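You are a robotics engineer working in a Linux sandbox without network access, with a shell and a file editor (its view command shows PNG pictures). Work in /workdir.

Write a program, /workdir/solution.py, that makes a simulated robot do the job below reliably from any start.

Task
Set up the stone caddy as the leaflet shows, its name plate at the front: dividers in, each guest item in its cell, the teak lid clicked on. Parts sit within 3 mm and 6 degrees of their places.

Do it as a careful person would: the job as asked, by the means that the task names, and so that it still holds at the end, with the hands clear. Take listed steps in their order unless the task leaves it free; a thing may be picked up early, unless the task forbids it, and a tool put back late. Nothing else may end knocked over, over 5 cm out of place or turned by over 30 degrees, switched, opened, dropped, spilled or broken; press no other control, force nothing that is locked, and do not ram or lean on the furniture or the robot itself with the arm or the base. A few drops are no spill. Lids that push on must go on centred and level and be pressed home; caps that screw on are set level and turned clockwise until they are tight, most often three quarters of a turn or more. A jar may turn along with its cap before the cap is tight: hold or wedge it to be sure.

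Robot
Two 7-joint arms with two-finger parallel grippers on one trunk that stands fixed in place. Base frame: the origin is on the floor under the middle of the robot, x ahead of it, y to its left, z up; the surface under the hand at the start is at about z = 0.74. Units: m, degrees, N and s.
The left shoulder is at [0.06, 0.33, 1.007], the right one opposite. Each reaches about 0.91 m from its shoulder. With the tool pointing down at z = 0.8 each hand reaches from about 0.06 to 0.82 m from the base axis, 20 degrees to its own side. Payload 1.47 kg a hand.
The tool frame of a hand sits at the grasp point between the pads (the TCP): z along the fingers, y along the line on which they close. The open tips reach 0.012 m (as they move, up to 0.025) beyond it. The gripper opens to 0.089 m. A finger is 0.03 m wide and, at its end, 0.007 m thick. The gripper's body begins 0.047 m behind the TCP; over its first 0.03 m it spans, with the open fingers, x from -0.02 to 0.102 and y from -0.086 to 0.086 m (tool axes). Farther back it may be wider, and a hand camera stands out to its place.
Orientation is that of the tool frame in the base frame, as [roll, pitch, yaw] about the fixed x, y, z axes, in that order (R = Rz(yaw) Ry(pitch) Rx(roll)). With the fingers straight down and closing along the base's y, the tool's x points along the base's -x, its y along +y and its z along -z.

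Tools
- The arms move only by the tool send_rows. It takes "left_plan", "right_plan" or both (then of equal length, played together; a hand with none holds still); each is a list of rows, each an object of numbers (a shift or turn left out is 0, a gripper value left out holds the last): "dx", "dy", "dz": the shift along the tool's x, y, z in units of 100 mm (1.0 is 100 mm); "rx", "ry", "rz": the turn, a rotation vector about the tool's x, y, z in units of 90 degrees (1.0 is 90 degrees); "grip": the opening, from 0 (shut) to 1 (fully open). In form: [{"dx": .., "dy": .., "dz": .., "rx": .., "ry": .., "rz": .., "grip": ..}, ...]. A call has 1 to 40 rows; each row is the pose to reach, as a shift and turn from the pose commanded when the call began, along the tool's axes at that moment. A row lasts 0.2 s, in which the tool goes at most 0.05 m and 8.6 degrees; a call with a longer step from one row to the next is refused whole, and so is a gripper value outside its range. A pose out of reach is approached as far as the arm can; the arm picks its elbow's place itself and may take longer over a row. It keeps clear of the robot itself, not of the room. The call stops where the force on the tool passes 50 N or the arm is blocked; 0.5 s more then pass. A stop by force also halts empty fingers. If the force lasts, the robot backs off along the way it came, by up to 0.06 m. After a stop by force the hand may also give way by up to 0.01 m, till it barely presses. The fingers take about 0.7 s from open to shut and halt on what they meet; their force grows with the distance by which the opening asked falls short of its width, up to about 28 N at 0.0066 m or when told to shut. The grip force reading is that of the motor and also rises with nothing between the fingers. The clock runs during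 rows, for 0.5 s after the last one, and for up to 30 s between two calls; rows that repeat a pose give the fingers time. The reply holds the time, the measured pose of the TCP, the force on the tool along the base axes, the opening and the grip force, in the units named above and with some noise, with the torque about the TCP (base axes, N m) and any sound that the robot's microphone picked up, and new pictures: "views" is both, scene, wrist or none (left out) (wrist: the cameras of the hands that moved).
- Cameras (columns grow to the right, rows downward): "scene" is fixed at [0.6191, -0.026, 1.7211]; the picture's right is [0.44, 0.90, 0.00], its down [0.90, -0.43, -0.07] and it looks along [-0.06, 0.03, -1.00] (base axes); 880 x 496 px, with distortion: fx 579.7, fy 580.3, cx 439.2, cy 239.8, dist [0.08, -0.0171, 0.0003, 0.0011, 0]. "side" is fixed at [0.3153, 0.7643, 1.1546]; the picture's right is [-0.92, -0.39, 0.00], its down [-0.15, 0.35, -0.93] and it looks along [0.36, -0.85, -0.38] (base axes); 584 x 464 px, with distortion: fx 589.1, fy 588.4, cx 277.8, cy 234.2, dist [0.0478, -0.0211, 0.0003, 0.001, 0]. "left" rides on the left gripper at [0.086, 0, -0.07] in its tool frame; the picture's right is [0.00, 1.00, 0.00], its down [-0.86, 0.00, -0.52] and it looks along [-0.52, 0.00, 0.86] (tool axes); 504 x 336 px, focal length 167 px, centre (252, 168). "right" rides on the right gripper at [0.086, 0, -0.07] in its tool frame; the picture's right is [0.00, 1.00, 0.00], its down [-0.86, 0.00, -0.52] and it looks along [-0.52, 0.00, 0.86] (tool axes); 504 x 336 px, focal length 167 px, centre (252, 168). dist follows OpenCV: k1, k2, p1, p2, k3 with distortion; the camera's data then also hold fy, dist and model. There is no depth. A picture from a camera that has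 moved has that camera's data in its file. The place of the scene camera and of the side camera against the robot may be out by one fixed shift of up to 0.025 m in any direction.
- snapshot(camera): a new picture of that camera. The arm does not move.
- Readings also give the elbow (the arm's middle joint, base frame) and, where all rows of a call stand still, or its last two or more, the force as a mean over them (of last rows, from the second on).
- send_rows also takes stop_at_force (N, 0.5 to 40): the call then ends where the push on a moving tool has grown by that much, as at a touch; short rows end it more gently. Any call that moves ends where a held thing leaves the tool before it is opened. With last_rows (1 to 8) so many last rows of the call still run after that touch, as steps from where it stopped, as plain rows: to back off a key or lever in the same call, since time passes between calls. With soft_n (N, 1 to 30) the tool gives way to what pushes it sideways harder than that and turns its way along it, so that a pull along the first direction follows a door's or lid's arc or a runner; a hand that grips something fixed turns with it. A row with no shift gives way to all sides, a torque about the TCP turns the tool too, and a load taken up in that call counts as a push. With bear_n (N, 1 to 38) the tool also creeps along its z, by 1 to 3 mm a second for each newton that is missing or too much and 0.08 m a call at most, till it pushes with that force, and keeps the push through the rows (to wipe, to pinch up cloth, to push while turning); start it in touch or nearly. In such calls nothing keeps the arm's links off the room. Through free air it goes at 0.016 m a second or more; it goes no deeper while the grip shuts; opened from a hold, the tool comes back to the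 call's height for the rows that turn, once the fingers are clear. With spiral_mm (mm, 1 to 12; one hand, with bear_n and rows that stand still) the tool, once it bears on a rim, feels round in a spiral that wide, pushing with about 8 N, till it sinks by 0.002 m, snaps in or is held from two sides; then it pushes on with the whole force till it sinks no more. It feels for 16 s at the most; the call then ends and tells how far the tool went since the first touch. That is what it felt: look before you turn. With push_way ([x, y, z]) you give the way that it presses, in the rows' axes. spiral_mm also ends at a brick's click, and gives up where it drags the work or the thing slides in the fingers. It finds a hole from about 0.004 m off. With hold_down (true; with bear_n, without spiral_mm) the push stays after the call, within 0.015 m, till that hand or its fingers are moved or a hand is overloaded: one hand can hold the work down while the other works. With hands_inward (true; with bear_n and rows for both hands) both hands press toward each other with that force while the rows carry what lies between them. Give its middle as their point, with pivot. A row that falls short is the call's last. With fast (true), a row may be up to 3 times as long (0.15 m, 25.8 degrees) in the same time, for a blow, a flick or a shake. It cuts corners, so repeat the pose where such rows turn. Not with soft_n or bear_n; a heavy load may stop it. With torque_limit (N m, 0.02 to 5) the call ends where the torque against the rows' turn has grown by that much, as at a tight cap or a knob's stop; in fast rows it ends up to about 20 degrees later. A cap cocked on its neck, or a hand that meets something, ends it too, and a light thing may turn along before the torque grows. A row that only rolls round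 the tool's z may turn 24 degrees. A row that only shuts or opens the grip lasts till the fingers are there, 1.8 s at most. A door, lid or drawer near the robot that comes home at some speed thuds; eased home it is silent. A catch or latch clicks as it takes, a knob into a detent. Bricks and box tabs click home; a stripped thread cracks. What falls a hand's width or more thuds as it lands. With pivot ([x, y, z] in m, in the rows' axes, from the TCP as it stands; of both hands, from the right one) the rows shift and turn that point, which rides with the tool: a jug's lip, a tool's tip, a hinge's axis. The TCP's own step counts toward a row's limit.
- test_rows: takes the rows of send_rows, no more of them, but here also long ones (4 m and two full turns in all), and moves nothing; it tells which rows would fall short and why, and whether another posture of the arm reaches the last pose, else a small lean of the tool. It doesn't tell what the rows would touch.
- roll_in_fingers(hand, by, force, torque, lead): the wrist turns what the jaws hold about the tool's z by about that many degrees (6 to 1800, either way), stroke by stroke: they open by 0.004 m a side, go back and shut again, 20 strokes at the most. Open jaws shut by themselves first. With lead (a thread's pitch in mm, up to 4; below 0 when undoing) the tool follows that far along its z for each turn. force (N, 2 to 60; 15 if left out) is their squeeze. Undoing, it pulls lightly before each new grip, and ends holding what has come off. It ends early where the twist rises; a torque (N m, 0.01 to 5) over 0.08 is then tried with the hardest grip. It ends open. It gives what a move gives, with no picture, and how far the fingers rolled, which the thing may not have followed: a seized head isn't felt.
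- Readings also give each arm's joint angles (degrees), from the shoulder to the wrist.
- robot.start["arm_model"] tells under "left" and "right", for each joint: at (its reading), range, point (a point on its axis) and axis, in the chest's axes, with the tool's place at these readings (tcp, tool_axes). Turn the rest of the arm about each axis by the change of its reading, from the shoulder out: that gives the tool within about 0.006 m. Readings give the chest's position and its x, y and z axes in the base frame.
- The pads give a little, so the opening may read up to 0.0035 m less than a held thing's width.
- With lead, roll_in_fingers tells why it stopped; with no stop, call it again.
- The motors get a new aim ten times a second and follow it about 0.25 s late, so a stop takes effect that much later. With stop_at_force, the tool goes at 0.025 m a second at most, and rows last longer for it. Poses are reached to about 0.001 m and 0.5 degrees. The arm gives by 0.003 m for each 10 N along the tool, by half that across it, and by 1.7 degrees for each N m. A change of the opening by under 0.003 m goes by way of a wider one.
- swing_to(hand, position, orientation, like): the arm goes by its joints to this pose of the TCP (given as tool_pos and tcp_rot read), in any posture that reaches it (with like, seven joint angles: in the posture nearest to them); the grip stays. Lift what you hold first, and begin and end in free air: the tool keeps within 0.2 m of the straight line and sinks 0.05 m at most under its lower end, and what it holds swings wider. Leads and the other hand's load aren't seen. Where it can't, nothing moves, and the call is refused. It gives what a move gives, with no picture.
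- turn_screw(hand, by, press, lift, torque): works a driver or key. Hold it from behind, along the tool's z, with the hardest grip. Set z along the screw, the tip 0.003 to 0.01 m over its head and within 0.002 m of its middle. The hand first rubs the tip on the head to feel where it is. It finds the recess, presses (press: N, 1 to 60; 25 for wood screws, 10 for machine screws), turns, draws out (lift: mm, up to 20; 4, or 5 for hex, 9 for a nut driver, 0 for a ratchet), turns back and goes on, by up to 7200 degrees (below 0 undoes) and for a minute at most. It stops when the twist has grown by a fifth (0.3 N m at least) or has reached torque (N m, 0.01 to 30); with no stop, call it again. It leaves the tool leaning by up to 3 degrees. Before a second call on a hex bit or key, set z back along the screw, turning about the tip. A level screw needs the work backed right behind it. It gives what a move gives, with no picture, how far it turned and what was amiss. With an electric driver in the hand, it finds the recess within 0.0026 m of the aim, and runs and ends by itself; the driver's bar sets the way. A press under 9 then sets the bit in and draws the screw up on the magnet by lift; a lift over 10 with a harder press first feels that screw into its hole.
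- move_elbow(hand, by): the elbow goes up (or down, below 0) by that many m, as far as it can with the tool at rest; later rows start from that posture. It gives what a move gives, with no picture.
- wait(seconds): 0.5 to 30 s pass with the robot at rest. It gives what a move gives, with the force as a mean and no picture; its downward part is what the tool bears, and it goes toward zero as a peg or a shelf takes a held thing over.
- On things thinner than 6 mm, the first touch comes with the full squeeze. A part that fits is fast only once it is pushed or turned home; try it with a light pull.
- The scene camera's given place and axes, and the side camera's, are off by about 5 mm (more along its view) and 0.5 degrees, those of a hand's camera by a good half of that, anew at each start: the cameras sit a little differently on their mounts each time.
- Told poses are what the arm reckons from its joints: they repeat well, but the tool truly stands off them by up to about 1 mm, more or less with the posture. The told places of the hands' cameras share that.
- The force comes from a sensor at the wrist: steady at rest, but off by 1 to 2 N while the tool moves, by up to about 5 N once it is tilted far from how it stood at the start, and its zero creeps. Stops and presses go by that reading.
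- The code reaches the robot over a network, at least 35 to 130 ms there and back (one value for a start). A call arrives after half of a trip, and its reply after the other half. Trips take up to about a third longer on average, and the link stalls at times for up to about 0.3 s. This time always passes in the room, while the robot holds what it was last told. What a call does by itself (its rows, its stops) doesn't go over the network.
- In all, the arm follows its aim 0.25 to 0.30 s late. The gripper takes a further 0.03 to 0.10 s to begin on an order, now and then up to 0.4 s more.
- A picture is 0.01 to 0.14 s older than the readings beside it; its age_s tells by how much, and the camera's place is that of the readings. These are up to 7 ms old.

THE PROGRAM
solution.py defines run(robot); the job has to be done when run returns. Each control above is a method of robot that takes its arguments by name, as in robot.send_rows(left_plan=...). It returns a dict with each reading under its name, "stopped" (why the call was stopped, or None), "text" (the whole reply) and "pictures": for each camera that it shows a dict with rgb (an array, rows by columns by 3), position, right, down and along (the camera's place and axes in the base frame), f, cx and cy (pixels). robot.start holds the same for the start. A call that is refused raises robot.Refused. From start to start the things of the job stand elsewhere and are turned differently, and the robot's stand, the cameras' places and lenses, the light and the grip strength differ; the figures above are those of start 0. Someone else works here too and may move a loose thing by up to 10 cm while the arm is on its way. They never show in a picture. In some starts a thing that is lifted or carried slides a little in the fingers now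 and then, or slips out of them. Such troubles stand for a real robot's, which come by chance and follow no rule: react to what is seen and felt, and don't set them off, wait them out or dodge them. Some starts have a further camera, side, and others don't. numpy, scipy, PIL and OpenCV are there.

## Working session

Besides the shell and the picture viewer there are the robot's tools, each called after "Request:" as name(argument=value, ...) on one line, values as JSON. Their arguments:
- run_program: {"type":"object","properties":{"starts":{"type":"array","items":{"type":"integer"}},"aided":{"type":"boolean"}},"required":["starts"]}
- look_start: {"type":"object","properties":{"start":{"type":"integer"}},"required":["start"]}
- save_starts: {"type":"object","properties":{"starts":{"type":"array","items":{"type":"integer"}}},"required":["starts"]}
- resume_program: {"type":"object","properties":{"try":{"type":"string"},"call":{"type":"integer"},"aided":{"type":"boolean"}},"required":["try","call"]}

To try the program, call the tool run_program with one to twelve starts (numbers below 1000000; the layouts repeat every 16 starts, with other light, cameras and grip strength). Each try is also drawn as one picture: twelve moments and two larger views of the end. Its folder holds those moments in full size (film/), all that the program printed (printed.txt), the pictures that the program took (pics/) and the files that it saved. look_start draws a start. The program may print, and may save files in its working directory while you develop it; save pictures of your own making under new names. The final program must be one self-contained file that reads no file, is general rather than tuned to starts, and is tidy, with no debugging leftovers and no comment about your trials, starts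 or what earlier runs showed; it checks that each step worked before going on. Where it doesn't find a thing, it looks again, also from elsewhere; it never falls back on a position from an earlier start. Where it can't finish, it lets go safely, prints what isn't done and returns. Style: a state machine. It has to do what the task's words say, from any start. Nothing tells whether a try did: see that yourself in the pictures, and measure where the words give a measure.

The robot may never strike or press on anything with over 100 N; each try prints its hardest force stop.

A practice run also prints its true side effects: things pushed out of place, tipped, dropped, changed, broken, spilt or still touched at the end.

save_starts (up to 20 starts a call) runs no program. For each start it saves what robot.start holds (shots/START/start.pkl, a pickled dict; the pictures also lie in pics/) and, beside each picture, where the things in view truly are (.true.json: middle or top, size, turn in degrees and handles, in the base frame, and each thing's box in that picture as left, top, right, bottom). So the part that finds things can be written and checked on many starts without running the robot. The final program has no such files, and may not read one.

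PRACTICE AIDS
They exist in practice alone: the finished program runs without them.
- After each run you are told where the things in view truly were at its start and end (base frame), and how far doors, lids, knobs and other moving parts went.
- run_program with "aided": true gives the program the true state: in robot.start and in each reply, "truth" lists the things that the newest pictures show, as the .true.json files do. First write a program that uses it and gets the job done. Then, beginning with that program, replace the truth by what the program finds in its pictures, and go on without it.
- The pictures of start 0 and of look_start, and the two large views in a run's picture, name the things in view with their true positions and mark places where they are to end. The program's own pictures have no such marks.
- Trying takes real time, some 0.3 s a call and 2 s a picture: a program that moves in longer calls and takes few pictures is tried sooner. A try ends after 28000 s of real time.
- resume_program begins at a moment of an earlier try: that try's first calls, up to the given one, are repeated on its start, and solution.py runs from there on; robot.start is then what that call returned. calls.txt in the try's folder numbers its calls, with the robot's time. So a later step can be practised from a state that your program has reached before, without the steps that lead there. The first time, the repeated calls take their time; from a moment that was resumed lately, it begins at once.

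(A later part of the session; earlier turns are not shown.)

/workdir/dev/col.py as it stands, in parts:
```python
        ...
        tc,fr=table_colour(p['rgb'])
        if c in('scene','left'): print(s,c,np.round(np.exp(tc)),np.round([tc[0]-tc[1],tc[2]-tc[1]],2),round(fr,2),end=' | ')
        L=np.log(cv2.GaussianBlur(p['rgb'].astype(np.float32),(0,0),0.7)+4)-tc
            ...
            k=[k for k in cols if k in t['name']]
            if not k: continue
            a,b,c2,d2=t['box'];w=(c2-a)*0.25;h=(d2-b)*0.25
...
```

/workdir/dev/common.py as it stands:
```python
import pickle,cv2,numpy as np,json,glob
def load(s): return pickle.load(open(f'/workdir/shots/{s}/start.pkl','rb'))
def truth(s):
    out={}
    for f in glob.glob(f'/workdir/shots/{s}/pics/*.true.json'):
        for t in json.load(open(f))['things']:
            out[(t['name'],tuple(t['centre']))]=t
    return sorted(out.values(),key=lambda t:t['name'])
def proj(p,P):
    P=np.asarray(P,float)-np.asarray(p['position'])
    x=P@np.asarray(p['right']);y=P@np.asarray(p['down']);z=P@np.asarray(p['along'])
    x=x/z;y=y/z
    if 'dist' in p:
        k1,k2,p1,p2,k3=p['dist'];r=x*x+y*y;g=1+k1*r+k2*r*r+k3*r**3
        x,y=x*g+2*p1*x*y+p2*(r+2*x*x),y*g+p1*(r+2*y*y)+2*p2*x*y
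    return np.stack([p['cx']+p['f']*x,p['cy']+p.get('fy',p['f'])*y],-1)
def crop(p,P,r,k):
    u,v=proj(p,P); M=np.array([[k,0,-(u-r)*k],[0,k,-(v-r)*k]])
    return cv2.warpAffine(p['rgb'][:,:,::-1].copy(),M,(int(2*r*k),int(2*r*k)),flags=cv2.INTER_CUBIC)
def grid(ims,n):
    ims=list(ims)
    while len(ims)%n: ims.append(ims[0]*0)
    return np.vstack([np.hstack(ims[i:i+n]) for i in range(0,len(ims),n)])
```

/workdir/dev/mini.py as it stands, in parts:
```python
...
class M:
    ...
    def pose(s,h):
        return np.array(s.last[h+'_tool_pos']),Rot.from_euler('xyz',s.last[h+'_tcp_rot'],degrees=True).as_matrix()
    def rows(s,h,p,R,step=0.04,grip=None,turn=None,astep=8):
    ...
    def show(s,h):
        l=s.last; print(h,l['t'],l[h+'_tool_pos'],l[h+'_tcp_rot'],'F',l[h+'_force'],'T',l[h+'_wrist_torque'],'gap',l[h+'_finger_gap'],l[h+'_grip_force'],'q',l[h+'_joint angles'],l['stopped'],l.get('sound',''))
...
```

View /workdir/dev/out/a.png

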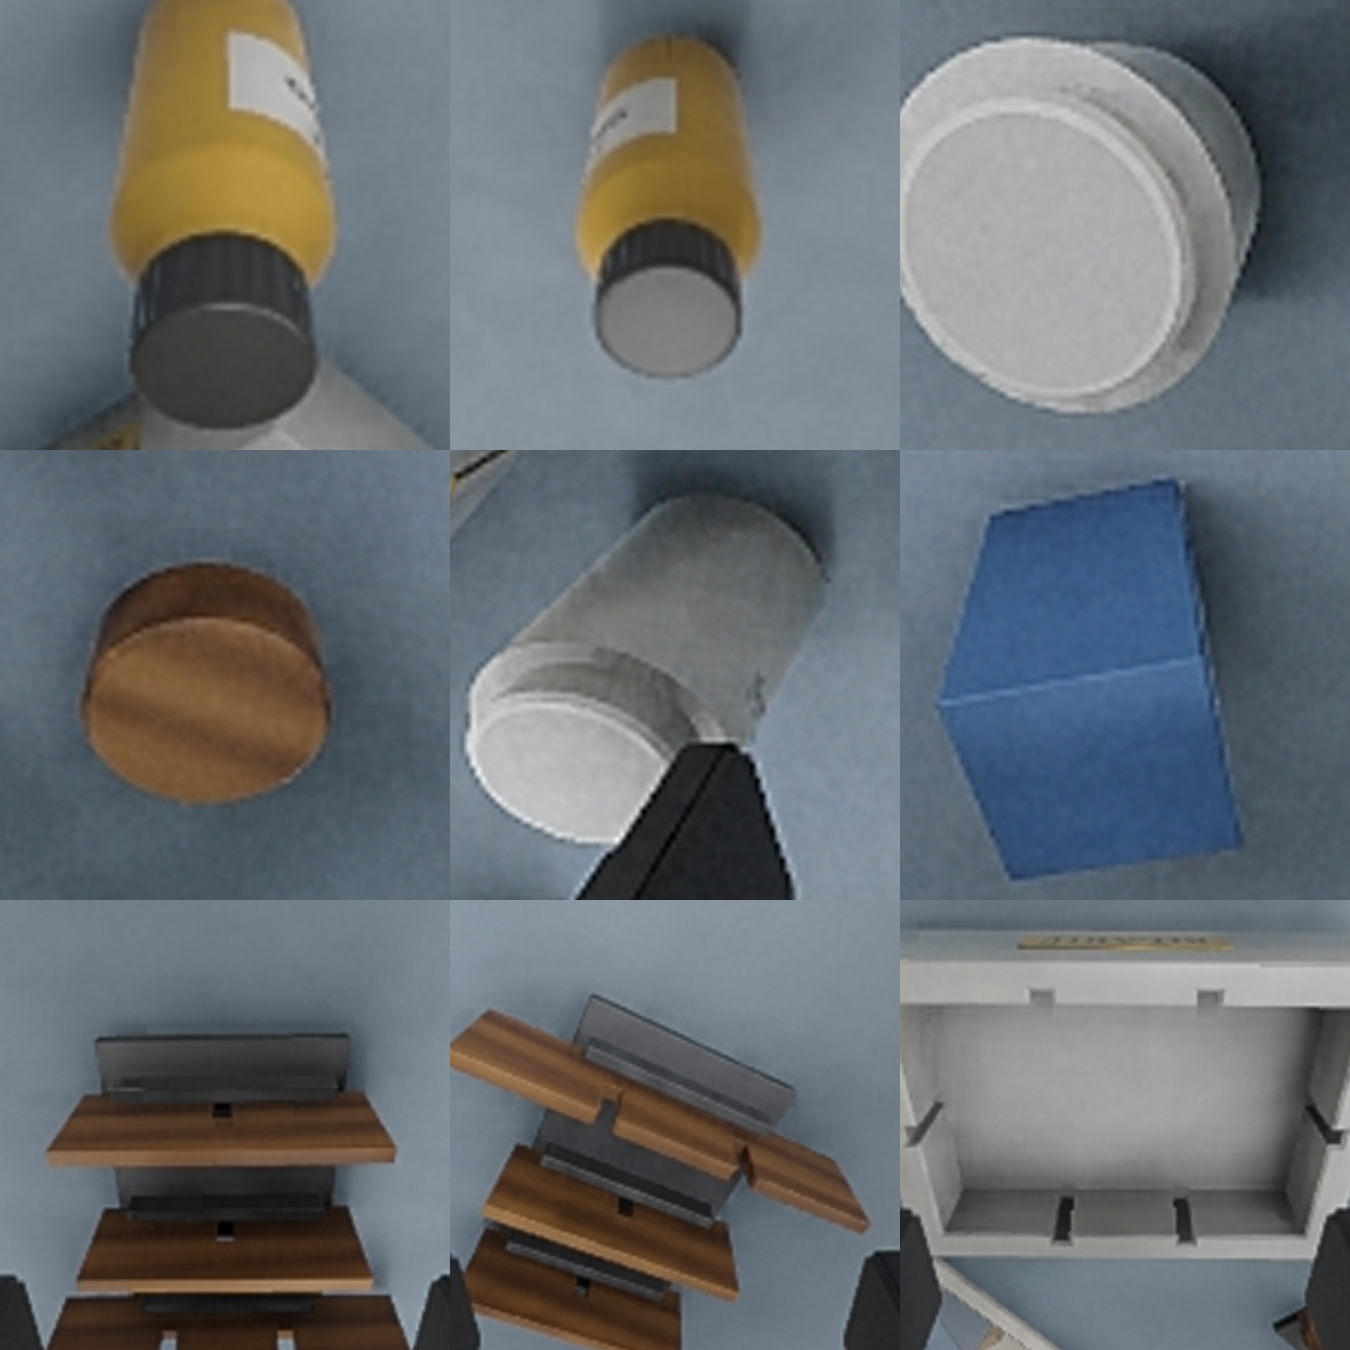

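```bash
cd /workdir/dev; sed -i "s/if not k: continue/if not k or 'box' not in t: continue/; s/t>0.18/t>0.12/; s/if c in('scene','left'): print(s,c,np.round(np.exp(tc)),np.round(\[tc\[0\]-tc\[1\],tc\[2\]-tc\[1\]\],2),round(fr,2),end=' | ')/print(c[:2],int(np.exp(tc[1])),np.round([tc[0]-tc[1],tc[2]-tc[1]],2),'%.2f'%fr,end=' | ')/" col.py; python3 col.py
```

```text
sc 148 [-0.13  0.1 ] 0.58 | ri 134 [-0.12  0.09] 0.59 | le 157 [-0.1   0.07] 0.65 | si 157 [-0.13  0.1 ] 0.40 | 
sc 131 [-0.15  0.09] 0.41 | ri 128 [-0.1   0.06] 0.55 | le 150 [-0.13  0.1 ] 0.64 | si 127 [-0.13  0.09] 0.43 | 
sc 110 [-0.18  0.12] 0.52 | ri 127 [-0.17  0.11] 0.67 | le 123 [-0.19  0.14] 0.76 | si 123 [-0.18  0.14] 0.51 | 
sc 117 [-0.18  0.13] 0.64 | ri 127 [-0.16  0.12] 0.67 | le 130 [-0.15  0.1 ] 0.70 | si 121 [-0.18  0.11] 0.36 | 
sc 120 [-0.18  0.1 ] 0.47 | ri 101 [-0.1   0.07] 0.53 | le 142 [-0.13  0.09] 0.68 | si 121 [-0.11  0.1 ] 0.41 | 
sc 137 [-0.14  0.07] 0.33 | ri 139 [-0.13  0.05] 0.49 | le 138 [-0.13  0.07] 0.69 | si 127 [-0.13  0.08] 0.36 | 
sc 123 [-0.18  0.15] 0.68 | ri 155 [-0.17  0.12] 0.67 | le 137 [-0.14  0.11] 0.65 | si 139 [-0.17  0.13] 0.62 | 
sc 135 [-0.17  0.14] 0.63 | ri 144 [-0.16  0.11] 0.67 | le 142 [-0.14  0.11] 0.69 | si 141 [-0.17  0.14] 0.41 | 
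sc 108 [-0.19  0.12] 0.55 | ri 136 [-0.16  0.06] 0.49 | le 125 [-0.18  0.11] 0.67 | si 123 [-0.17  0.08] 0.34 | 
sc 121 [-0.17  0.1 ] 0.49 | ri 132 [-0.15  0.1 ] 0.48 | le 134 [-0.16  0.1 ] 0.35 | si 114 [-0.11  0.08] 0.45 | 
sc 127 [-0.2   0.13] 0.49 | ri 111 [-0.15  0.1 ] 0.52 | le 111 [-0.16  0.11] 0.68 | si 128 [-0.18  0.09] 0.45 | 
sc 118 [-0.17  0.09] 0.33 | ri 134 [-0.17  0.07] 0.60 | le 139 [-0.15  0.07] 0.70 | si 120 [-0.19  0.09] 0.38 | 
sc 123 [-0.13  0.09] 0.35 | ri 137 [-0.09  0.07] 0.59 | le 157 [-0.12  0.08] 0.69 | si 123 [-0.12  0.1 ] 0.42 | 
sc 143 [-0.12  0.08] 0.67 | ri 142 [-0.13  0.09] 0.57 | le 146 [-0.12  0.08] 0.70 | si 115 [-0.17  0.1 ] 0.33 | 
sc 132 [-0.11  0.08] 0.36 | ri 125 [-0.09  0.03] 0.03 | le 155 [-0.14  0.07] 0.56 | si 120 [-0.09  0.04] 0.03 | 
sc 151 [-0.16  0.1 ] 0.57 | ri 153 [-0.19  0.11] 0.65 | le 120 [-0.19  0.1 ] 0.42 | si 134 [-0.16  0.1 ] 0.51 | 
```

View /workdir/dev/out/a.png

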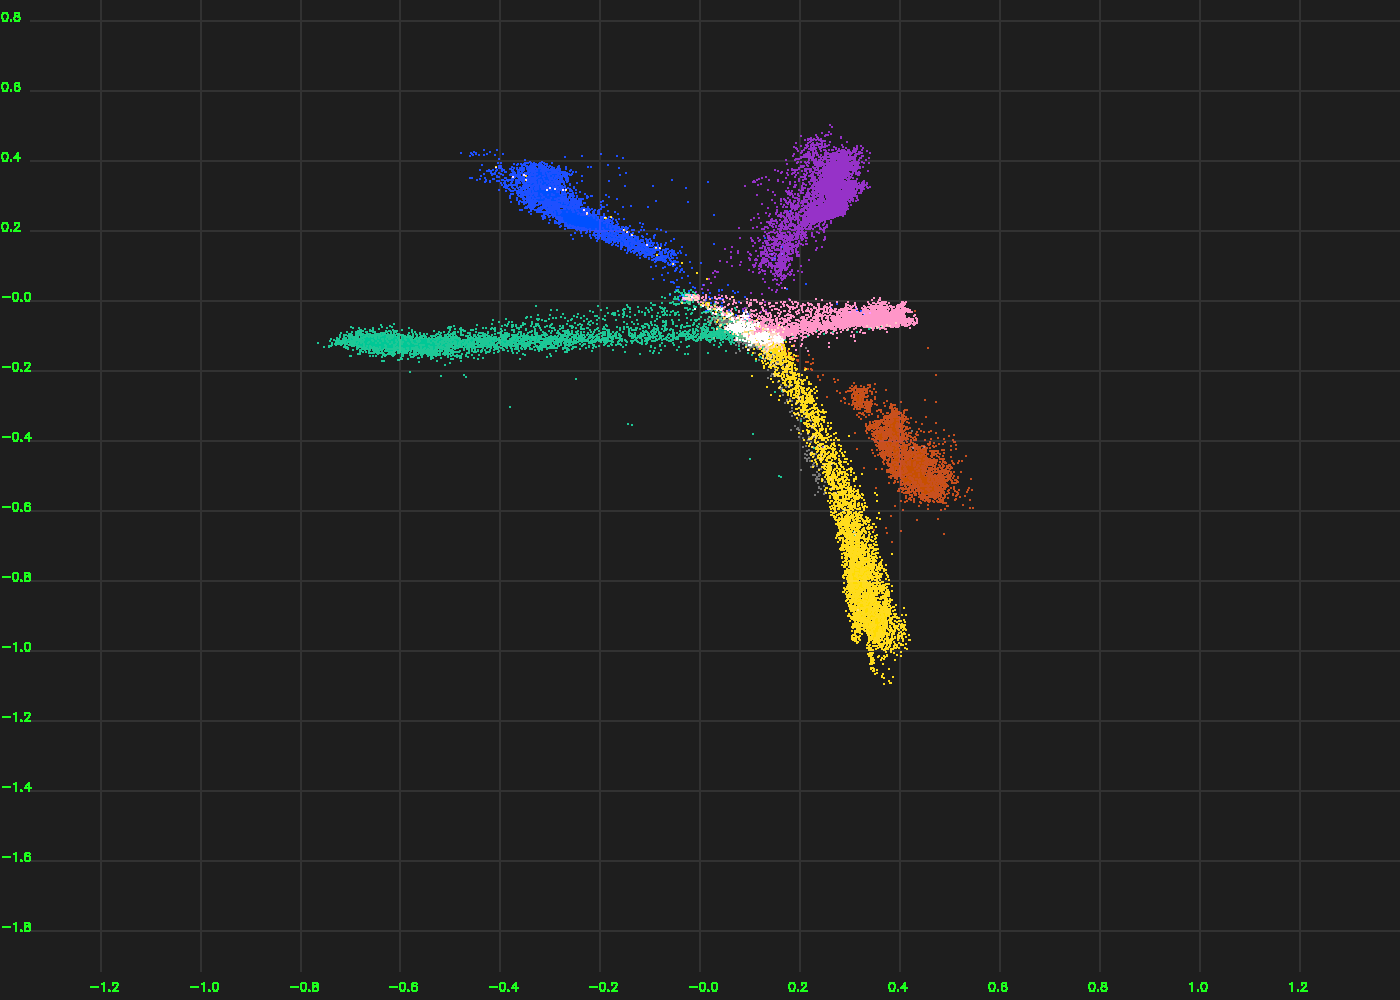

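```bash
mkdir -p /workdir/src; cd /workdir/src; cat > a_head.py <<'E'
"""Sets up the amenity caddy as its leaflet shows.

The caddy is slid to a place within reach, its name plate toward the robot. Then the long
divider, the two short ones, the three bottles, the two boxes and the jar go in, and the teak
lid is clicked onto the jar. A state machine drives the work; each step is checked by sight
and touch before the next begins.

Things are found by their colours in the fixed camera, and measured by fitting the edges of
their shapes in the hand cameras. Units: metres, degrees and newtons, in the base frame.
A pose is a 4 x 4 matrix. A thing's own frame stands on the middle of its foot, z up.
"""
import itertools

import cv2
import numpy as np
from scipy.spatial.transform import Rotation

E
cat > b_geometry.py <<'E'

# ---------------------------------------------------------------------------------------------
# Geometry
# ---------------------------------------------------------------------------------------------

def wrap(angle, period=360.0):
    return (angle + period / 2) % period - period / 2


def shift(x=0.0, y=0.0, z=0.0):
    pose = np.eye(4)
    pose[:3, 3] = x, y, z
    return pose


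def turn(axis, angle):
    pose = np.eye(4)
    i, j = {'x': (1, 2), 'y': (2, 0), 'z': (0, 1)}[axis]
    c, s = np.cos(np.radians(angle)), np.sin(np.radians(angle))
    pose[i, i], pose[i, j], pose[j, i], pose[j, j] = c, -s, s, c
    return pose


def standing(x, y, z, yaw=0.0):
    return shift(x, y, z) @ turn('z', yaw)


def twist(vector):
    """The pose for a shift and a rotation vector (radians)."""
    pose = shift(*vector[:3])
    pose[:3, :3] = Rotation.from_rotvec(vector[3:]).as_matrix()
    return pose


def untwist(pose):
    return np.r_[pose[:3, 3], Rotation.from_matrix(pose[:3, :3]).as_rotvec()]


def inverse(pose):
    out = np.eye(4)
    out[:3, :3] = pose[:3, :3].T
    out[:3, 3] = -pose[:3, :3].T @ pose[:3, 3]
    return out


def apply(pose, points):
    return np.asarray(points) @ pose[:3, :3].T + pose[:3, 3]


def bearing(vector):
    return np.degrees(np.arctan2(vector[1], vector[0]))


def yaw_of(pose):
    return bearing(pose[:, 0])


def lean_of(pose):
    """The angle between the pose's z and straight up."""
    return np.degrees(np.arccos(np.clip(pose[2, 2], -1, 1)))


def length(vector):
    return float(np.linalg.norm(vector))


def unit(vectors):
    return vectors / np.maximum(np.linalg.norm(vectors, axis=-1, keepdims=True), 1e-12)


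class Block:
    """A box along the axes of its thing."""

    def __init__(self, x, y, z):
        self.low, self.high = np.sort([x, y, z], axis=1).T
        self.corners = np.array(list(itertools.product(*zip(self.low, self.high))))

    def distance(self, points):
        out = np.maximum(self.low - points, points - self.high)
        return np.linalg.norm(np.maximum(out, 0), axis=-1) + np.minimum(out.max(-1), 0)

    def crosses(self, starts, ways, grow):
        """Which of the stretches from starts to starts + ways pass through it."""
        ways = np.where(np.abs(ways) < 1e-12, 1e-12, ways)
        a, b = (self.low - grow - starts) / ways, (self.high + grow - starts) / ways
        return np.maximum(np.minimum(a, b).max(-1), 0) < np.minimum(np.maximum(a, b).min(-1), 1)


class Drum:
    """A cylinder round the z axis of its thing."""

    def __init__(self, radius, foot, top):
        self.radius, self.foot, self.top = radius, foot, top
        around = np.linspace(0, 2 * np.pi, 20, endpoint=False)
        self.corners = np.array([(radius * np.cos(a), radius * np.sin(a), z)
                                 for z in (foot, top) for a in around])

    def distance(self, points):
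        across = np.hypot(points[..., 0], points[..., 1]) - self.radius
        along = np.maximum(self.foot - points[..., 2], points[..., 2] - self.top)
        return (np.hypot(np.maximum(across, 0), np.maximum(along, 0))
                + np.minimum(np.maximum(across, along), 0))

    def crosses(self, starts, ways, grow):
        a = np.maximum((ways[:, :2] ** 2).sum(1), 1e-14)
        b = (starts[:, :2] * ways[:, :2]).sum(1)
        square = b * b - a * ((starts[:, :2] ** 2).sum(1) - (self.radius + grow) ** 2)
        root = np.sqrt(np.maximum(square, 0))
        rise = np.where(np.abs(ways[:, 2]) < 1e-12, 1e-12, ways[:, 2])
        c, d = (self.foot - grow - starts[:, 2]) / rise, (self.top + grow - starts[:, 2]) / rise
        enter = np.maximum(np.maximum((-b - root) / a, np.minimum(c, d)), 0)
        leave = np.minimum(np.minimum((-b + root) / a, np.maximum(c, d)), 1)
        return (square > 0) & (enter < leave)


class Shape:
    """Convex solids, and the edges by which a camera can measure them."""

    STEP = 0.002

    def __init__(self, *solids):
        self.solids = list(solids)
        self.corners = np.vstack([solid.corners for solid in solids])
        self.low, self.high = self.corners.min(0), self.corners.max(0)
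        self.middle = (self.low + self.high) / 2
        self.limbs = []
        self.wire = np.zeros((0, 4, 3))     # point, tangent and the normals of the two faces

    def add_line(self, start, end, first, second, gaps=()):
        start, end = np.array(start, float), np.array(end, float)
        size = length(end - start)
        along = np.linspace(0.0012, size - 0.0012, max(2, round(size / self.STEP)))
        for gap in gaps:
            along = along[np.abs(along - size / 2 - gap) > 0.005]
        way = (end - start) / size
        self.wire = np.vstack([self.wire, [(start + way * s, way, first, second) for s in along]])
        return self

    def add_block_edges(self, block, gaps=None):
        """All twelve edges; gaps tells, by the side's z (1 or -1), where notches cut along x."""
        axes, ends = np.eye(3), {-1: block.low, 1: block.high}
        for way, (j, k) in enumerate(((2, 1), (2, 0), (0, 1))):
            for side_j, side_k in itertools.product((-1, 1), repeat=2):
                start = block.low.copy()
                start[j], start[k] = ends[side_j][j], ends[side_k][k]
                end = start.copy()
                end[way] = block.high[way]
                cuts = (gaps or {}).get(side_j, ()) if way == 0 else ()
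                self.add_line(start, end, axes[j] * side_j, axes[k] * side_k, cuts)
        return self

    def add_ring(self, radius, z, facing):
        around = np.linspace(0, 2 * np.pi, round(2 * np.pi * radius / self.STEP), endpoint=False)
        out = np.c_[np.cos(around), np.sin(around), 0 * around]
        ring = [(o * radius + (0, 0, z), (-o[1], o[0], 0), (0, 0, facing), o) for o in out]
        self.wire = np.vstack([self.wire, ring])
        return self

    def add_limbs(self, *drums):
        self.limbs += drums
        return self

    def distance(self, points):
        return np.min([solid.distance(points) for solid in self.solids], axis=0)

    def crosses(self, starts, ways, grow=0.0):
        return np.any([solid.crosses(starts, ways, grow) for solid in self.solids], axis=0)

    def edges(self, eye):
        """The edge points that show from eye, with tangents, the way off the thing, and
        whether each lies on its outline."""
        points, tangents, first, second = self.wire.transpose(1, 0, 2)
        sight = unit(eye - points)
        a, b = (first * sight).sum(1), (second * sight).sum(1)
        sliver = ((a > 0) & (a < 0.06)) | ((b > 0) & (b < 0.06))
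        shown = ((a > 0) | (b > 0)) & ~sliver
        crease = (a > 0) & (b > 0)
        outward = np.where(crease[:, None], second - first, first + second)
        parts = [(points[shown], tangents[shown], outward[shown], crease[shown])]
        for drum in self.limbs:
            if np.hypot(*eye[:2]) > drum.radius * 1.2:
                spread = np.arccos(drum.radius / np.hypot(*eye[:2]))
                z = np.arange(drum.foot + 0.002, drum.top - 0.001, self.STEP)[:, None] * (0, 0, 1)
                for angle in np.arctan2(eye[1], eye[0]) + np.array([-spread, spread]):
                    out = np.array([np.cos(angle), np.sin(angle), 0])
                    parts.append((z + out * drum.radius, 0 * z + (0, 0, 1), 0 * z + out,
                                  np.zeros(len(z), bool)))
        points, tangents, outward, crease = (np.concatenate(part) for part in zip(*parts))
        outside = points + np.where(crease[:, None], 0, unit(outward) * 0.0008)
        free = ~self.crosses(outside + unit(eye - points) * 0.001, eye - points)
        outline = ~crease & ~self.crosses(outside, points - eye)
        return points[free], tangents[free], outward[free], outline[free]

E
cat > c_parts.py <<'E'

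# ---------------------------------------------------------------------------------------------
# The parts and the gripper
# ---------------------------------------------------------------------------------------------

CADDY_OUTER, CADDY_INNER = (0.077, 0.0545), (0.065, 0.0425)     # half sizes
RIM, FLOOR, PITCH = 0.040, 0.014, 0.045


def caddy_shape(outer=CADDY_OUTER, inner=CADDY_INNER):
    (a, b), (c, d) = outer, inner
    shape = Shape(Block((-a, a), (-b, b), (0, FLOOR)),
                  *(Block((-a, a), (s * d, s * b), (0, RIM)) for s in (-1, 1)),
                  *(Block((s * c, s * a), (-b, b), (0, RIM)) for s in (-1, 1)))
    up = (0, 0, 1)
    for s in (-1, 1):
        shape.add_line((-a, s * b, RIM), (a, s * b, RIM), up, (0, s, 0))
        shape.add_line((s * a, -b, RIM), (s * a, b, RIM), up, (s, 0, 0))
        shape.add_line((-c, s * d, RIM), (c, s * d, RIM), up, (0, -s, 0), (-PITCH / 2, PITCH / 2))
        shape.add_line((s * c, -d, RIM), (s * c, d, RIM), up, (-s, 0, 0), (0,))
    return shape


def divider_shape(size, notches, thick=0.005, tall=0.040):
    block = Block((-size / 2, size / 2), (-thick / 2, thick / 2), (0, tall))
    return Shape(block).add_block_edges(block, notches)


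def carton_shape(half=0.0185, tall=0.058):
    block = Block((-half, half), (-half, half), (0, tall))
    return Shape(block).add_block_edges(block)


def bottle_shape(radius=0.018, shoulder=0.066, cap_radius=0.0115, neck=0.078, tall=0.092):
    body, cap = Drum(radius, 0, shoulder), Drum(cap_radius, neck, tall)
    shape = Shape(body, Drum(0.014, shoulder, 0.073), Drum(0.010, 0.073, neck), cap)
    shape.add_ring(radius, 0, -1).add_ring(cap_radius, neck, -1).add_ring(cap_radius, tall, 1)
    return shape.add_limbs(body, cap)


def jar_shape(radius=0.018, shoulder=0.045, neck_radius=0.015, tall=0.053):
    body, neck = Drum(radius, 0, shoulder), Drum(neck_radius, shoulder, tall)
    shape = Shape(body, neck).add_ring(radius, 0, -1).add_ring(radius, shoulder, 1)
    return shape.add_ring(neck_radius, tall, 1).add_limbs(body)


def lid_shape(radius=0.018, tall=0.014):
    drum = Drum(radius, 0, tall)
    return Shape(drum).add_ring(radius, 0, -1).add_ring(radius, tall, 1).add_limbs(drum)


FULL_GAP = 0.0889


def tip_reach(gap):
    """How far the finger tips reach beyond the TCP; they swing forward as they shut."""
    return np.sqrt(0.055 ** 2 - (gap / 2 - 0.009) ** 2) - 0.0299


def finger_blocks(gap):
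    tip, blocks = tip_reach(gap), []
    for s in (-1, 1):
        inner = s * gap / 2
        blocks += [Block((-0.016, 0.016), (inner, inner + s * 0.007), (tip - 0.040, tip)),
                   Block((-0.016, 0.016), (inner, inner + s * 0.013), (tip - 0.045, tip - 0.017)),
                   Block((-0.020, 0.020), (inner, inner + s * 0.020), (tip - 0.056, tip - 0.037)),
                   Block((-0.020, 0.020), (inner, inner + s * 0.036), (tip - 0.075, tip - 0.050)),
                   Block((-0.020, 0.020), (s * 0.01, inner + s * 0.042), (-0.09, tip - 0.066))]
    return blocks

E
cat > d_vision.py <<'E'

# ---------------------------------------------------------------------------------------------
# Vision
# ---------------------------------------------------------------------------------------------

# Colours as log(red / green), log(blue / green), measured against the table in the same picture.
GREY = np.array([0.12, -0.095])
HUES = {'teal': (163, 215, 0.30), 'blue': (115, 158, 0.33), 'purple': (45, 100, 0.20),
        'pink': (-18, 35, 0.14), 'wood': (-63, -28, 0.13), 'yellow': (-95, -65, 0.28)}


class View:
    """A picture, sorted by colour, with the camera that took it."""

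    def __init__(self, camera, picture, fixes, tool=None, gap=None):
        self.camera, self.fixes, self.tool, self.gap = camera, fixes, tool, gap
        self.told = shift(*picture['position'])
        axes = np.column_stack([picture[key] for key in ('right', 'down', 'along')])
        self.told[:3, :3] = Rotation.from_matrix(axes).as_matrix()
        self.focal = np.array([picture['f'], picture.get('fy', picture['f'])])
        self.centre = np.array([picture['cx'], picture['cy']]) - 0.5
        self.dist = np.asarray(picture.get('dist', np.zeros(5)), float)
        self.rgb = np.asarray(picture['rgb'], np.float32)
        self.size = self.rgb.shape[:2]
        self.sort_colours()
        self.covered = self.own_hand() if tool is not None else np.zeros(self.size, bool)

    @property
    def pose(self):
        return self.told @ twist(self.fixes[self.camera])

    def sort_colours(self):
        logs = np.log(cv2.GaussianBlur(self.rgb, (0, 0), 0.8) + 4)
        sample = logs[::3, ::3].reshape(-1, 3)
        sample = sample[sample[:, 1] > np.log(60)]
        blueness = sample[:, 2] - sample[:, 0]
        counts, steps = np.histogram(blueness, 90, (-0.3, 0.6))
        counts = np.convolve(counts, np.hanning(9), 'same')
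        peaks = (counts >= np.roll(counts, 1)) & (counts >= np.roll(counts, -1))
        bluest = steps[np.flatnonzero(peaks & (counts > 0.15 * counts.max()))[-1]]
        table = sample[np.abs(blueness - bluest) < 0.04]
        self.light = logs[..., 1] - np.median(table[:, 1])
        tint = (logs[..., ::2] - logs[..., 1:2]) - np.median(table[:, ::2] - table[:, 1:2], axis=0)
        self.tint = tint - GREY.astype(np.float32)
        strength = np.linalg.norm(self.tint, axis=2)
        hue = np.degrees(np.arctan2(self.tint[..., 1], self.tint[..., 0]))
        self.masks = {name: ((hue - low) % 360 < high - low) & (strength > least)
                      for name, (low, high, least) in HUES.items()}
        coloured = np.any(list(self.masks.values()), axis=0)
        self.masks['table'] = ~coloured & (np.linalg.norm(tint, axis=2) < strength)
        plain = ~coloured & ~self.masks['table']
        self.masks['grey'] = plain & (self.light > -0.62)
        self.masks['dark'] = ~coloured & (self.light < -0.62)

    def own_hand(self):
        """The pixels that the camera's own gripper may cover."""
        mask = np.zeros(self.size, np.uint8)
        mask[290:] = 1
        for block in finger_blocks(self.gap):
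            self.fill(mask, apply(self.tool, block.corners))
        return cv2.dilate(mask, np.ones((5, 5), np.uint8)) > 0

    def project(self, points, pose=None):
        seen = apply(inverse(self.pose if pose is None else pose), points)
        flat = seen[..., :2] / np.maximum(seen[..., 2:], 0.005)
        if self.dist.any():
            k1, k2, p1, p2, k3 = self.dist
            x, y = flat[..., 0], flat[..., 1]
            r = np.minimum(x * x + y * y, 2.0)
            gain = 1 + r * (k1 + r * (k2 + r * k3))
            flat = np.stack([x * gain + 2 * p1 * x * y + p2 * (r + 2 * x * x),
                             y * gain + 2 * p2 * x * y + p1 * (r + 2 * y * y)], axis=-1)
        return flat * self.focal + self.centre

    def onto_level(self, pixels, z):
        """Where the rays of these pixels meet the height z."""
        flat = ((np.reshape(pixels, (-1, 1, 2)) - self.centre) / self.focal).astype(float)
        flat = cv2.undistortPoints(flat, np.eye(3), self.dist)[:, 0]
        pose = self.pose
        rays = np.c_[flat, np.ones(len(flat))] @ pose[:3, :3].T
        return pose[:3, 3] + rays * ((z - pose[2, 3]) / np.minimum(rays[:, 2], -1e-3))[:, None]

    def fill(self, mask, points, value=1):
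        hull = cv2.convexHull(np.round(np.clip(self.project(points), -4e3, 4e3) * 8).astype(np.int32))
        cv2.fillConvexPoly(mask, hull, value, shift=3)

    def inside(self, pixels, margin=3):
        return np.all((pixels > margin) & (pixels < np.array(self.size[::-1]) - 1 - margin), axis=-1)

    def sample(self, image, pixels):
        flat = pixels.reshape(len(pixels), -1, 2).astype(np.float32)
        out = cv2.remap(image.astype(np.float32, copy=False), flat, None, cv2.INTER_LINEAR,
                        borderMode=cv2.BORDER_REPLICATE)
        return out.reshape(pixels.shape[:-1] + image.shape[2:])


def find_edges(view, shape, pose, colours, hiders, reach):
    """Seeks each visible edge point of the shape within reach pixels of where it should show.

    Returns the points (in the thing's frame), the pixels where they were found, the edges'
    normals there, and the number of points that were sought.
    """
    camera = view.pose
    points, tangents, outward, outline = shape.edges(apply(inverse(pose), camera[:3, 3]))
    placed = apply(pose, points)
    pixels = view.project(placed, camera)
    along = view.project(apply(pose, points + tangents * 0.001), camera) - pixels
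    keep = view.inside(pixels) & (np.linalg.norm(along, axis=1) > 0.12 * view.focal[0] * 0.001
                                  / np.linalg.norm(placed - camera[:3, 3], axis=1))
    for other, its_pose in hiders:
        local = inverse(its_pose)
        starts = apply(local, placed)
        keep &= ~other.crosses(starts, apply(local, camera[:3, 3]) - starts, 0.0015)
    if keep.any() and colours != ('finger',):
        keep[keep] = view.sample(view.covered, pixels[keep, None])[:, 0] < 0.1
    if not keep.any():
        return np.zeros((0, 3)), np.zeros((0, 2)), np.zeros((0, 2)), 0
    points, outward, outline, pixels = points[keep], outward[keep], outline[keep], pixels[keep]
    along = unit(along[keep])
    normals = np.c_[-along[:, 1], along[:, 0]]
    off = view.project(apply(pose, points + outward * 0.001), camera) - pixels
    normals *= np.where((normals * off).sum(1) < 0, -1, 1)[:, None]

    steps = np.arange(-reach - 2, reach + 2.01, 0.5)
    grid = (pixels[:, None, None] + normals[:, None, None] * steps[:, None, None]
            + along[:, None, None] * np.array([-1.0, 0.0, 1.0])[:, None])
    profile = view.sample(view.rgb, grid).mean(2)
    slope = (profile[:, 5:-3] - profile[:, 3:-5])
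    strength = np.linalg.norm(slope, axis=2)
    if colours == ('finger',):
        gate = (slope.sum(2) > 0) * (profile[:, :-8].max(2) < 0.5 * profile[:, 8:].max(2))
    else:
        own = view.sample(np.any([view.masks[c] for c in colours], axis=0), grid).mean(2)
        inner, outer = own[:, :-8], own[:, 8:]
        gate = inner * np.where(outline[:, None], 1 - 0.75 * outer, 1.0)
        if colours == ('grey',):
            gate = gate * np.where(slope.sum(2) < 0, 1.0, 0.4 * (1 - outer))
    peak = (strength >= np.roll(strength, 1, 1)) & (strength >= np.roll(strength, -1, 1))
    peak[:, [0, -1]] = False
    score = peak * gate * np.sqrt(strength) * np.exp(-0.5 * (steps[4:-4] / reach) ** 2)
    best, rows = np.clip(score.argmax(1), 1, score.shape[1] - 2), np.arange(len(score))
    before, at, after = (strength[rows, best + i] for i in (-1, 0, 1))
    where = steps[4:-4][best] + 0.25 * (before - after) / np.minimum(before - 2 * at + after, -1e-6)
    found = (score[rows, best] > 1.0) & (at > 7)
    return points[found], (pixels + normals * where[:, None])[found], normals[found], len(points)


class Estimate:
    """A thing's pose as a fit may change it: by a twist about pivot, of the given spread
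    (metres and degrees). With in_hand, pose and pivot count from the tool of each view."""

    def __init__(self, shape, colours, pose, spread, pivot=None, in_hand=False):
        self.shape, self.colours, self.in_hand = shape, colours, in_hand
        self.start = pose
        self.pivot = shift(*apply(pose, shape.middle)) if pivot is None else pivot
        self.spread = np.r_[spread[:3], np.radians(spread[3:])] + 1e-7
        self.change = np.zeros(6)
        self.matched = self.sought = 0

    @property
    def pose(self):
        return self.pivot @ twist(self.change) @ inverse(self.pivot) @ self.start

    @property
    def share(self):
        return self.matched / max(self.sought, 1)

    def frame(self, view):
        return view.tool if self.in_hand else np.eye(4)


def fit(sightings, hiders=(), reaches=(4, 3, 2, 1.5), camera_spread=None):
    """Fits estimates to the edges in views. sightings pairs each view with the estimates that
    it shows. With camera_spread, the mounting error of the views' camera is fitted too."""
    estimates = list(dict.fromkeys(e for _, shown in sightings for e in shown))
    fix = sightings[0][0].fixes[sightings[0][0].camera]
    spreads = np.concatenate([e.spread for e in estimates] + [np.full(6, 1e-7)])
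    if camera_spread is not None:
        spreads[-6:] = np.r_[camera_spread[:3], np.radians(camera_spread[3:])]
    for reach in reaches:
        matches = []
        for e in estimates:
            e.sought = 0
        for view, shown in sightings:
            for e in shown:
                others = [(o.shape, o.frame(view) @ o.pose) for o in shown if o is not e]
                *found, sought = find_edges(view, e.shape, e.frame(view) @ e.pose, e.colours,
                                            list(hiders) + others, reach)
                matches.append((view, e, *found))
                e.sought += sought
        for _ in range(4):
            state = np.concatenate([e.change for e in estimates] + [fix * (camera_spread is not None)])
            normal, pull = np.diag(spreads ** -2.0), -state / spreads ** 2
            for e in estimates:
                e.matched = 0
            for view, e, points, pixels, normals in matches:
                camera, pivot = view.pose, e.frame(view) @ e.pivot
                placed = apply(e.frame(view) @ e.pose, points)
                miss = ((view.project(placed, camera) - pixels) * normals).sum(1)
                seen, scaled = apply(inverse(camera), placed), normals * view.focal
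                slope = np.c_[scaled, -(scaled * seen[:, :2]).sum(1) / seen[:, 2]] / seen[:, 2:]
                local = slope @ camera[:3, :3].T @ pivot[:3, :3]
                lever = apply(inverse(pivot), placed) - e.change[:3]
                rows, i = np.zeros((len(miss), len(spreads))), 6 * estimates.index(e)
                rows[:, i:i + 6] = np.c_[local, np.cross(lever, local)]
                rows[:, -6:] = -np.c_[slope, np.cross(seen, slope)]
                weight = 2.0 / (1 + (miss / (0.3 * reach)) ** 2) ** 2
                normal += rows.T @ (rows * weight[:, None])
                pull -= rows.T @ (weight * miss)
                e.matched += int((np.abs(miss) < 0.8).sum())
            step = np.linalg.solve(normal, pull)
            for i, e in enumerate(estimates):
                e.change = e.change + step[6 * i:6 * i + 6]
            if camera_spread is not None:
                fix += step[-6:]
    doubt = np.sqrt(np.diag(np.linalg.inv(normal)))
    for i, e in enumerate(estimates):
        e.doubt = doubt[6 * i:6 * i + 6]
    return matches

E
cd ../dev; cat > lib.py <<'E'
import glob,pickle,json
exec(''.join(open(f).read() for f in sorted(glob.glob('/workdir/src/[a-y]_*.py'))))
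from common import load,truth,grid
def told_tool(d,h):
    T=shift(*d[h+'_tool_pos']);T[:3,:3]=Rotation.from_euler('xyz',d[h+'_tcp_rot'],degrees=True).as_matrix();return T
def overlay(view,matches,k=3,box=None,extra=()):
    im=cv2.resize(view.rgb[:,:,::-1].astype(np.uint8),None,fx=k,fy=k,interpolation=cv2.INTER_CUBIC)
    allp=[]
    for v,e,pts,pix,nrm in matches:
        if v is not view: continue
        pose=e.frame(v)@e.pose
        P=e.shape.edges(apply(inverse(pose),v.pose[:3,3]))[0]
        for q in v.project(apply(pose,P)): cv2.circle(im,tuple(np.int32(np.round((q+.5)*k-.5))),1,(0,0,255),-1)
        if len(pts)==0: continue
        miss=((v.project(apply(pose,pts))-pix)*nrm).sum(1)
        for q,m in zip(pix,miss): cv2.circle(im,tuple(np.int32(np.round((q+.5)*k-.5))),1,(0,255,0) if abs(m)<.8 else (0,255,255),-1)
        if e.colours!=('finger',): allp.append(pix)
    if box and allp:
        c=(np.vstack(allp).min(0)+np.vstack(allp).max(0))/2*k
        im=cv2.warpAffine(im,np.array([[1,0,-int(c[0]-box/2)],[0,1,-int(c[1]-box/2)]],float),(box,box))
    return im
def misses(matches):
    return [((v.project(apply(e.frame(v)@e.pose,pts))-pix)*nrm).sum(1) for v,e,pts,pix,nrm in matches]
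E
cat > cal1.py <<'E'
from lib import *
import time
from scipy.optimize import least_squares
S=pickle.load(open('/workdir/runs/006_start0/shots.pkl','rb'))
MOUNT=shift(0.086,0,-0.07); MOUNT[:3,:3]=np.column_stack([(0,1,0),(-0.856,0,-0.517),(-0.517,0,0.856)])
MOUNT[:3,:3]=Rotation.from_matrix(MOUNT[:3,:3]).as_matrix()
def views(tag,h,fixes,mode=0):
    out=[]
    for s in S:
        if s['tag']==tag and h in s['pictures']:
            d=s['state']; v=View(h,s['pictures'][h],fixes,told_tool(d,h),d[h+'_finger_gap'])
            if mode: v.told=v.tool@MOUNT
            out.append(v)
    return out
if __name__=='__main__':
  for mode in (0,1):
   for h in ('left','right'):
    fixes={h:np.zeros(6)}
    V=views('caddy',h,fixes,mode)
    e=Estimate(caddy_shape(),('grey',),standing(.625,.125,.74,-39),(.005,.005,.003,0,0,3))
    t=time.time()
    M=fit([(v,[e]) for v in V],reaches=(8,6,4,3,2,1.5,1.5),camera_spread=(.004,)*3+(.5,)*3)
    print(mode,h,'t',round(time.time()-t,2),'pose',np.round(e.pose[:3,3]*1000,2),round(yaw_of(e.pose),2),'fix',np.round(fixes[h][:3]*1000,2),np.round(np.degrees(fixes[h][3:]),2),e.matched,e.sought,[round(float(np.sqrt(np.mean(np.minimum(m**2,1)))),2) for m in misses(M)])
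    for v in V:
        e2=Estimate(e.shape,e.colours,e.pose,(.005,.005,.003,1,1,3)); M2=fit([(v,[e2])],reaches=(2,1.5))
        print('   ',np.round(e2.change[:3]*1000,2),np.round(np.degrees(e2.change[3:]),2),e2.matched,e2.sought,round(float(np.sqrt(np.mean(np.minimum(misses(M2)[0]**2,1)))),2))
    if mode==0 and h=='left': cv2.imwrite('out/a.png',grid([overlay(v,M,2.5,640) for v in V[:4]],2))
E
python3 cal1.py
```

```text
0 left t 0.39 pose [624.42 124.93 737.82] -39.25 fix [ 0.69 -0.61 -2.27] [-0.22 -0.14  0.25] 3075 3252 [0.37, 0.22, 0.34, 0.23, 0.29, 0.17, 0.28, 0.24]
    [ 0.06  0.13 -0.23] [0.11 0.04 0.03] 381 411 0.35
    [-0.06 -0.15  0.31] [-0.1  -0.1  -0.05] 331 333 0.2
    [-0.1   0.13 -0.3 ] [0.21 0.1  0.02] 374 448 0.42
    [0.06 0.01 0.18] [-0.04 -0.3   0.05] 409 410 0.19
    [ 0.02 -0.02  0.09] [-0.21 -0.05 -0.02] 354 410 0.27
    [-0.02 -0.    0.21] [ 0.08 -0.13  0.05] 371 371 0.15
    [-0.05  0.19 -0.31] [-0.02 -0.12  0.13] 447 448 0.21
    [ 0.04  0.07 -0.23] [ 0.26 -0.4  -0.05] 409 410 0.23
0 right t 0.29 pose [625.08 125.62 740.21] -39.19 fix [ 3.14 -1.39  1.18] [ 0.04 -0.02  0.21] 1570 1625 [0.36, 0.19, 0.21, 0.34]
    [ 0.15  0.23 -0.09] [ 0.   -0.12 -0.06] 357 377 0.31
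    [ 0.02 -0.06 -0.23] [-0.1  -0.18 -0.03] 445 448 0.17
    [-0.07  0.06 -0.  ] [ 0.09 -0.25  0.01] 392 396 0.19
    [ 0.15 -0.22  0.2 ] [-0.23  0.07  0.02] 406 413 0.29
1 left t 0.51 pose [625.04 124.92 738.68] -39.22 fix [ 1.08 -1.2  -2.06] [-0.25 -0.27  0.17] 3070 3241 [0.36, 0.26, 0.37, 0.2, 0.27, 0.15, 0.25, 0.24]
    [ 0.05  0.1  -0.16] [ 0.03 -0.06 -0.05] 380 411 0.35
    [-0.1  -0.28  0.52] [-0.04 -0.22 -0.07] 331 333 0.2
    [-0.14  0.17 -0.31] [ 0.3   0.06 -0.04] 373 448 0.41
    [ 0.07 -0.09  0.19] [ 0.05 -0.23  0.06] 409 410 0.19
    [-0.04  0.02  0.05] [-0.12  0.05 -0.06] 354 410 0.27
    [-0.04 -0.03  0.03] [ 0.05 -0.    0.02] 371 371 0.15
    [ 0.1   0.05 -0.22] [-0.01 -0.05  0.12] 447 448 0.21
    [ 0.15  0.08 -0.17] [ 0.35 -0.46 -0.  ] 409 410 0.23
1 right t 0.32 pose [625.19 124.68 740.66] -39.02 fix [ 2.56 -1.84  1.33] [-0.04  0.13  0.09] 1545 1615 [0.35, 0.24, 0.25, 0.33]
    [ 0.33  0.15 -0.3 ] [-0.   -0.24 -0.07] 357 377 0.31
    [-0.1   0.1  -0.06] [-0.15 -0.21  0.  ] 445 448 0.17
    [-0.11 -0.05 -0.16] [-0.06 -0.21 -0.04] 392 396 0.19
    [ 0.17 -0.02  0.09] [-0.21  0.15  0.06] 400 408 0.3
```

View /workdir/dev/out/a.png

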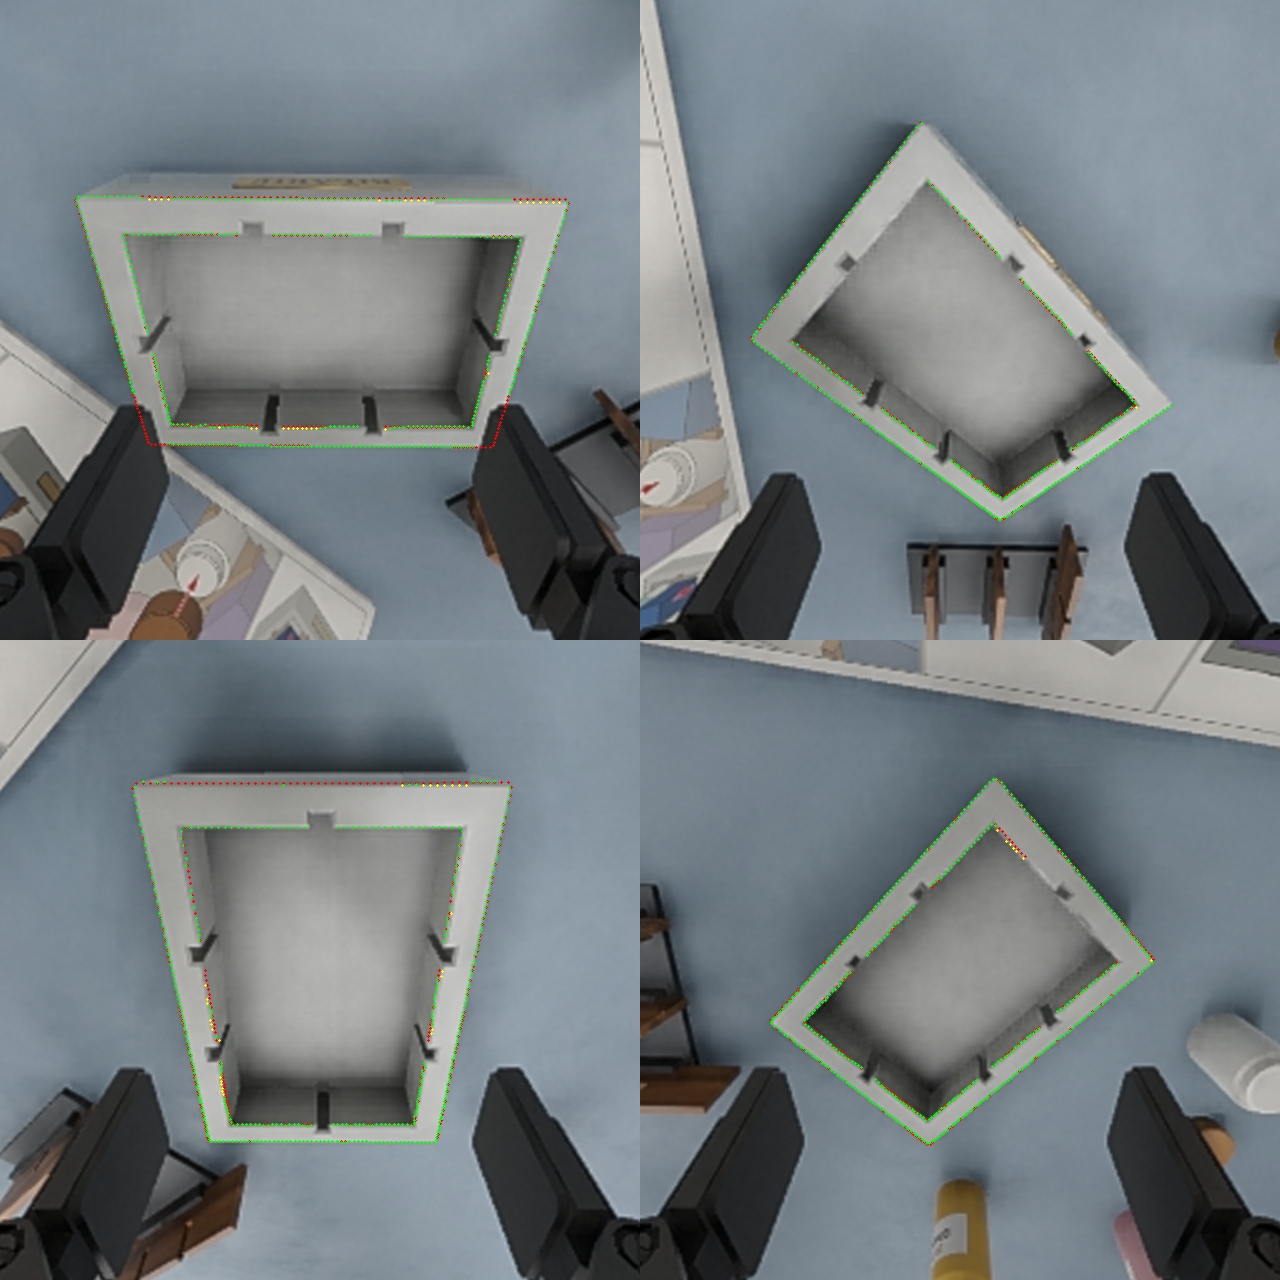

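```bash
cd /workdir/dev; cat > cal2.py <<'E'
from cal1 import *
FX={}
for h in ('left','right'):
    FX[h]=np.zeros(6)
    V=views('caddy',h,FX,1)
    e=Estimate(caddy_shape(),('grey',),standing(.625,.125,.74,-39),(.005,.005,.0,0,0,3))
    fit([(v,[e]) for v in V],reaches=(8,6,4,3,2,1.5,1.5),camera_spread=(.004,)*3+(.5,)*3)
    if __name__=='__main__': print(h,np.round(FX[h][:3]*1000,2),np.round(np.degrees(FX[h][3:]),2))
def draw_blocks(v,k):
    im=cv2.resize(np.clip((v.rgb[:,:,::-1]/255)**0.6*255,0,255).astype(np.uint8),None,fx=k,fy=k,interpolation=cv2.INTER_CUBIC)
    for b in finger_blocks(v.gap):
        c=(v.project(apply(v.tool,b.corners))+.5)*k-.5
        for i in range(8):
            for j in (1,2,4):
                if not i&j: cv2.line(im,tuple(np.int32(c[i])),tuple(np.int32(c[i|j])),(0,255,0),1)
    return im
if __name__=='__main__':
    V=views('grip','left',FX,1)
    cv2.imwrite('out/a.png',np.vstack([draw_blocks(V[7],6)[180*6:320*6,270*6:450*6],draw_blocks(V[4],6)[170*6:310*6,220*6:400*6]]))
E
python3 cal2.py
```

```text
left [ 1.09 -0.34 -3.22] [-0.19 -0.28  0.2 ]
right [ 2.56 -2.18  1.89] [-0.04  0.14  0.09]
```

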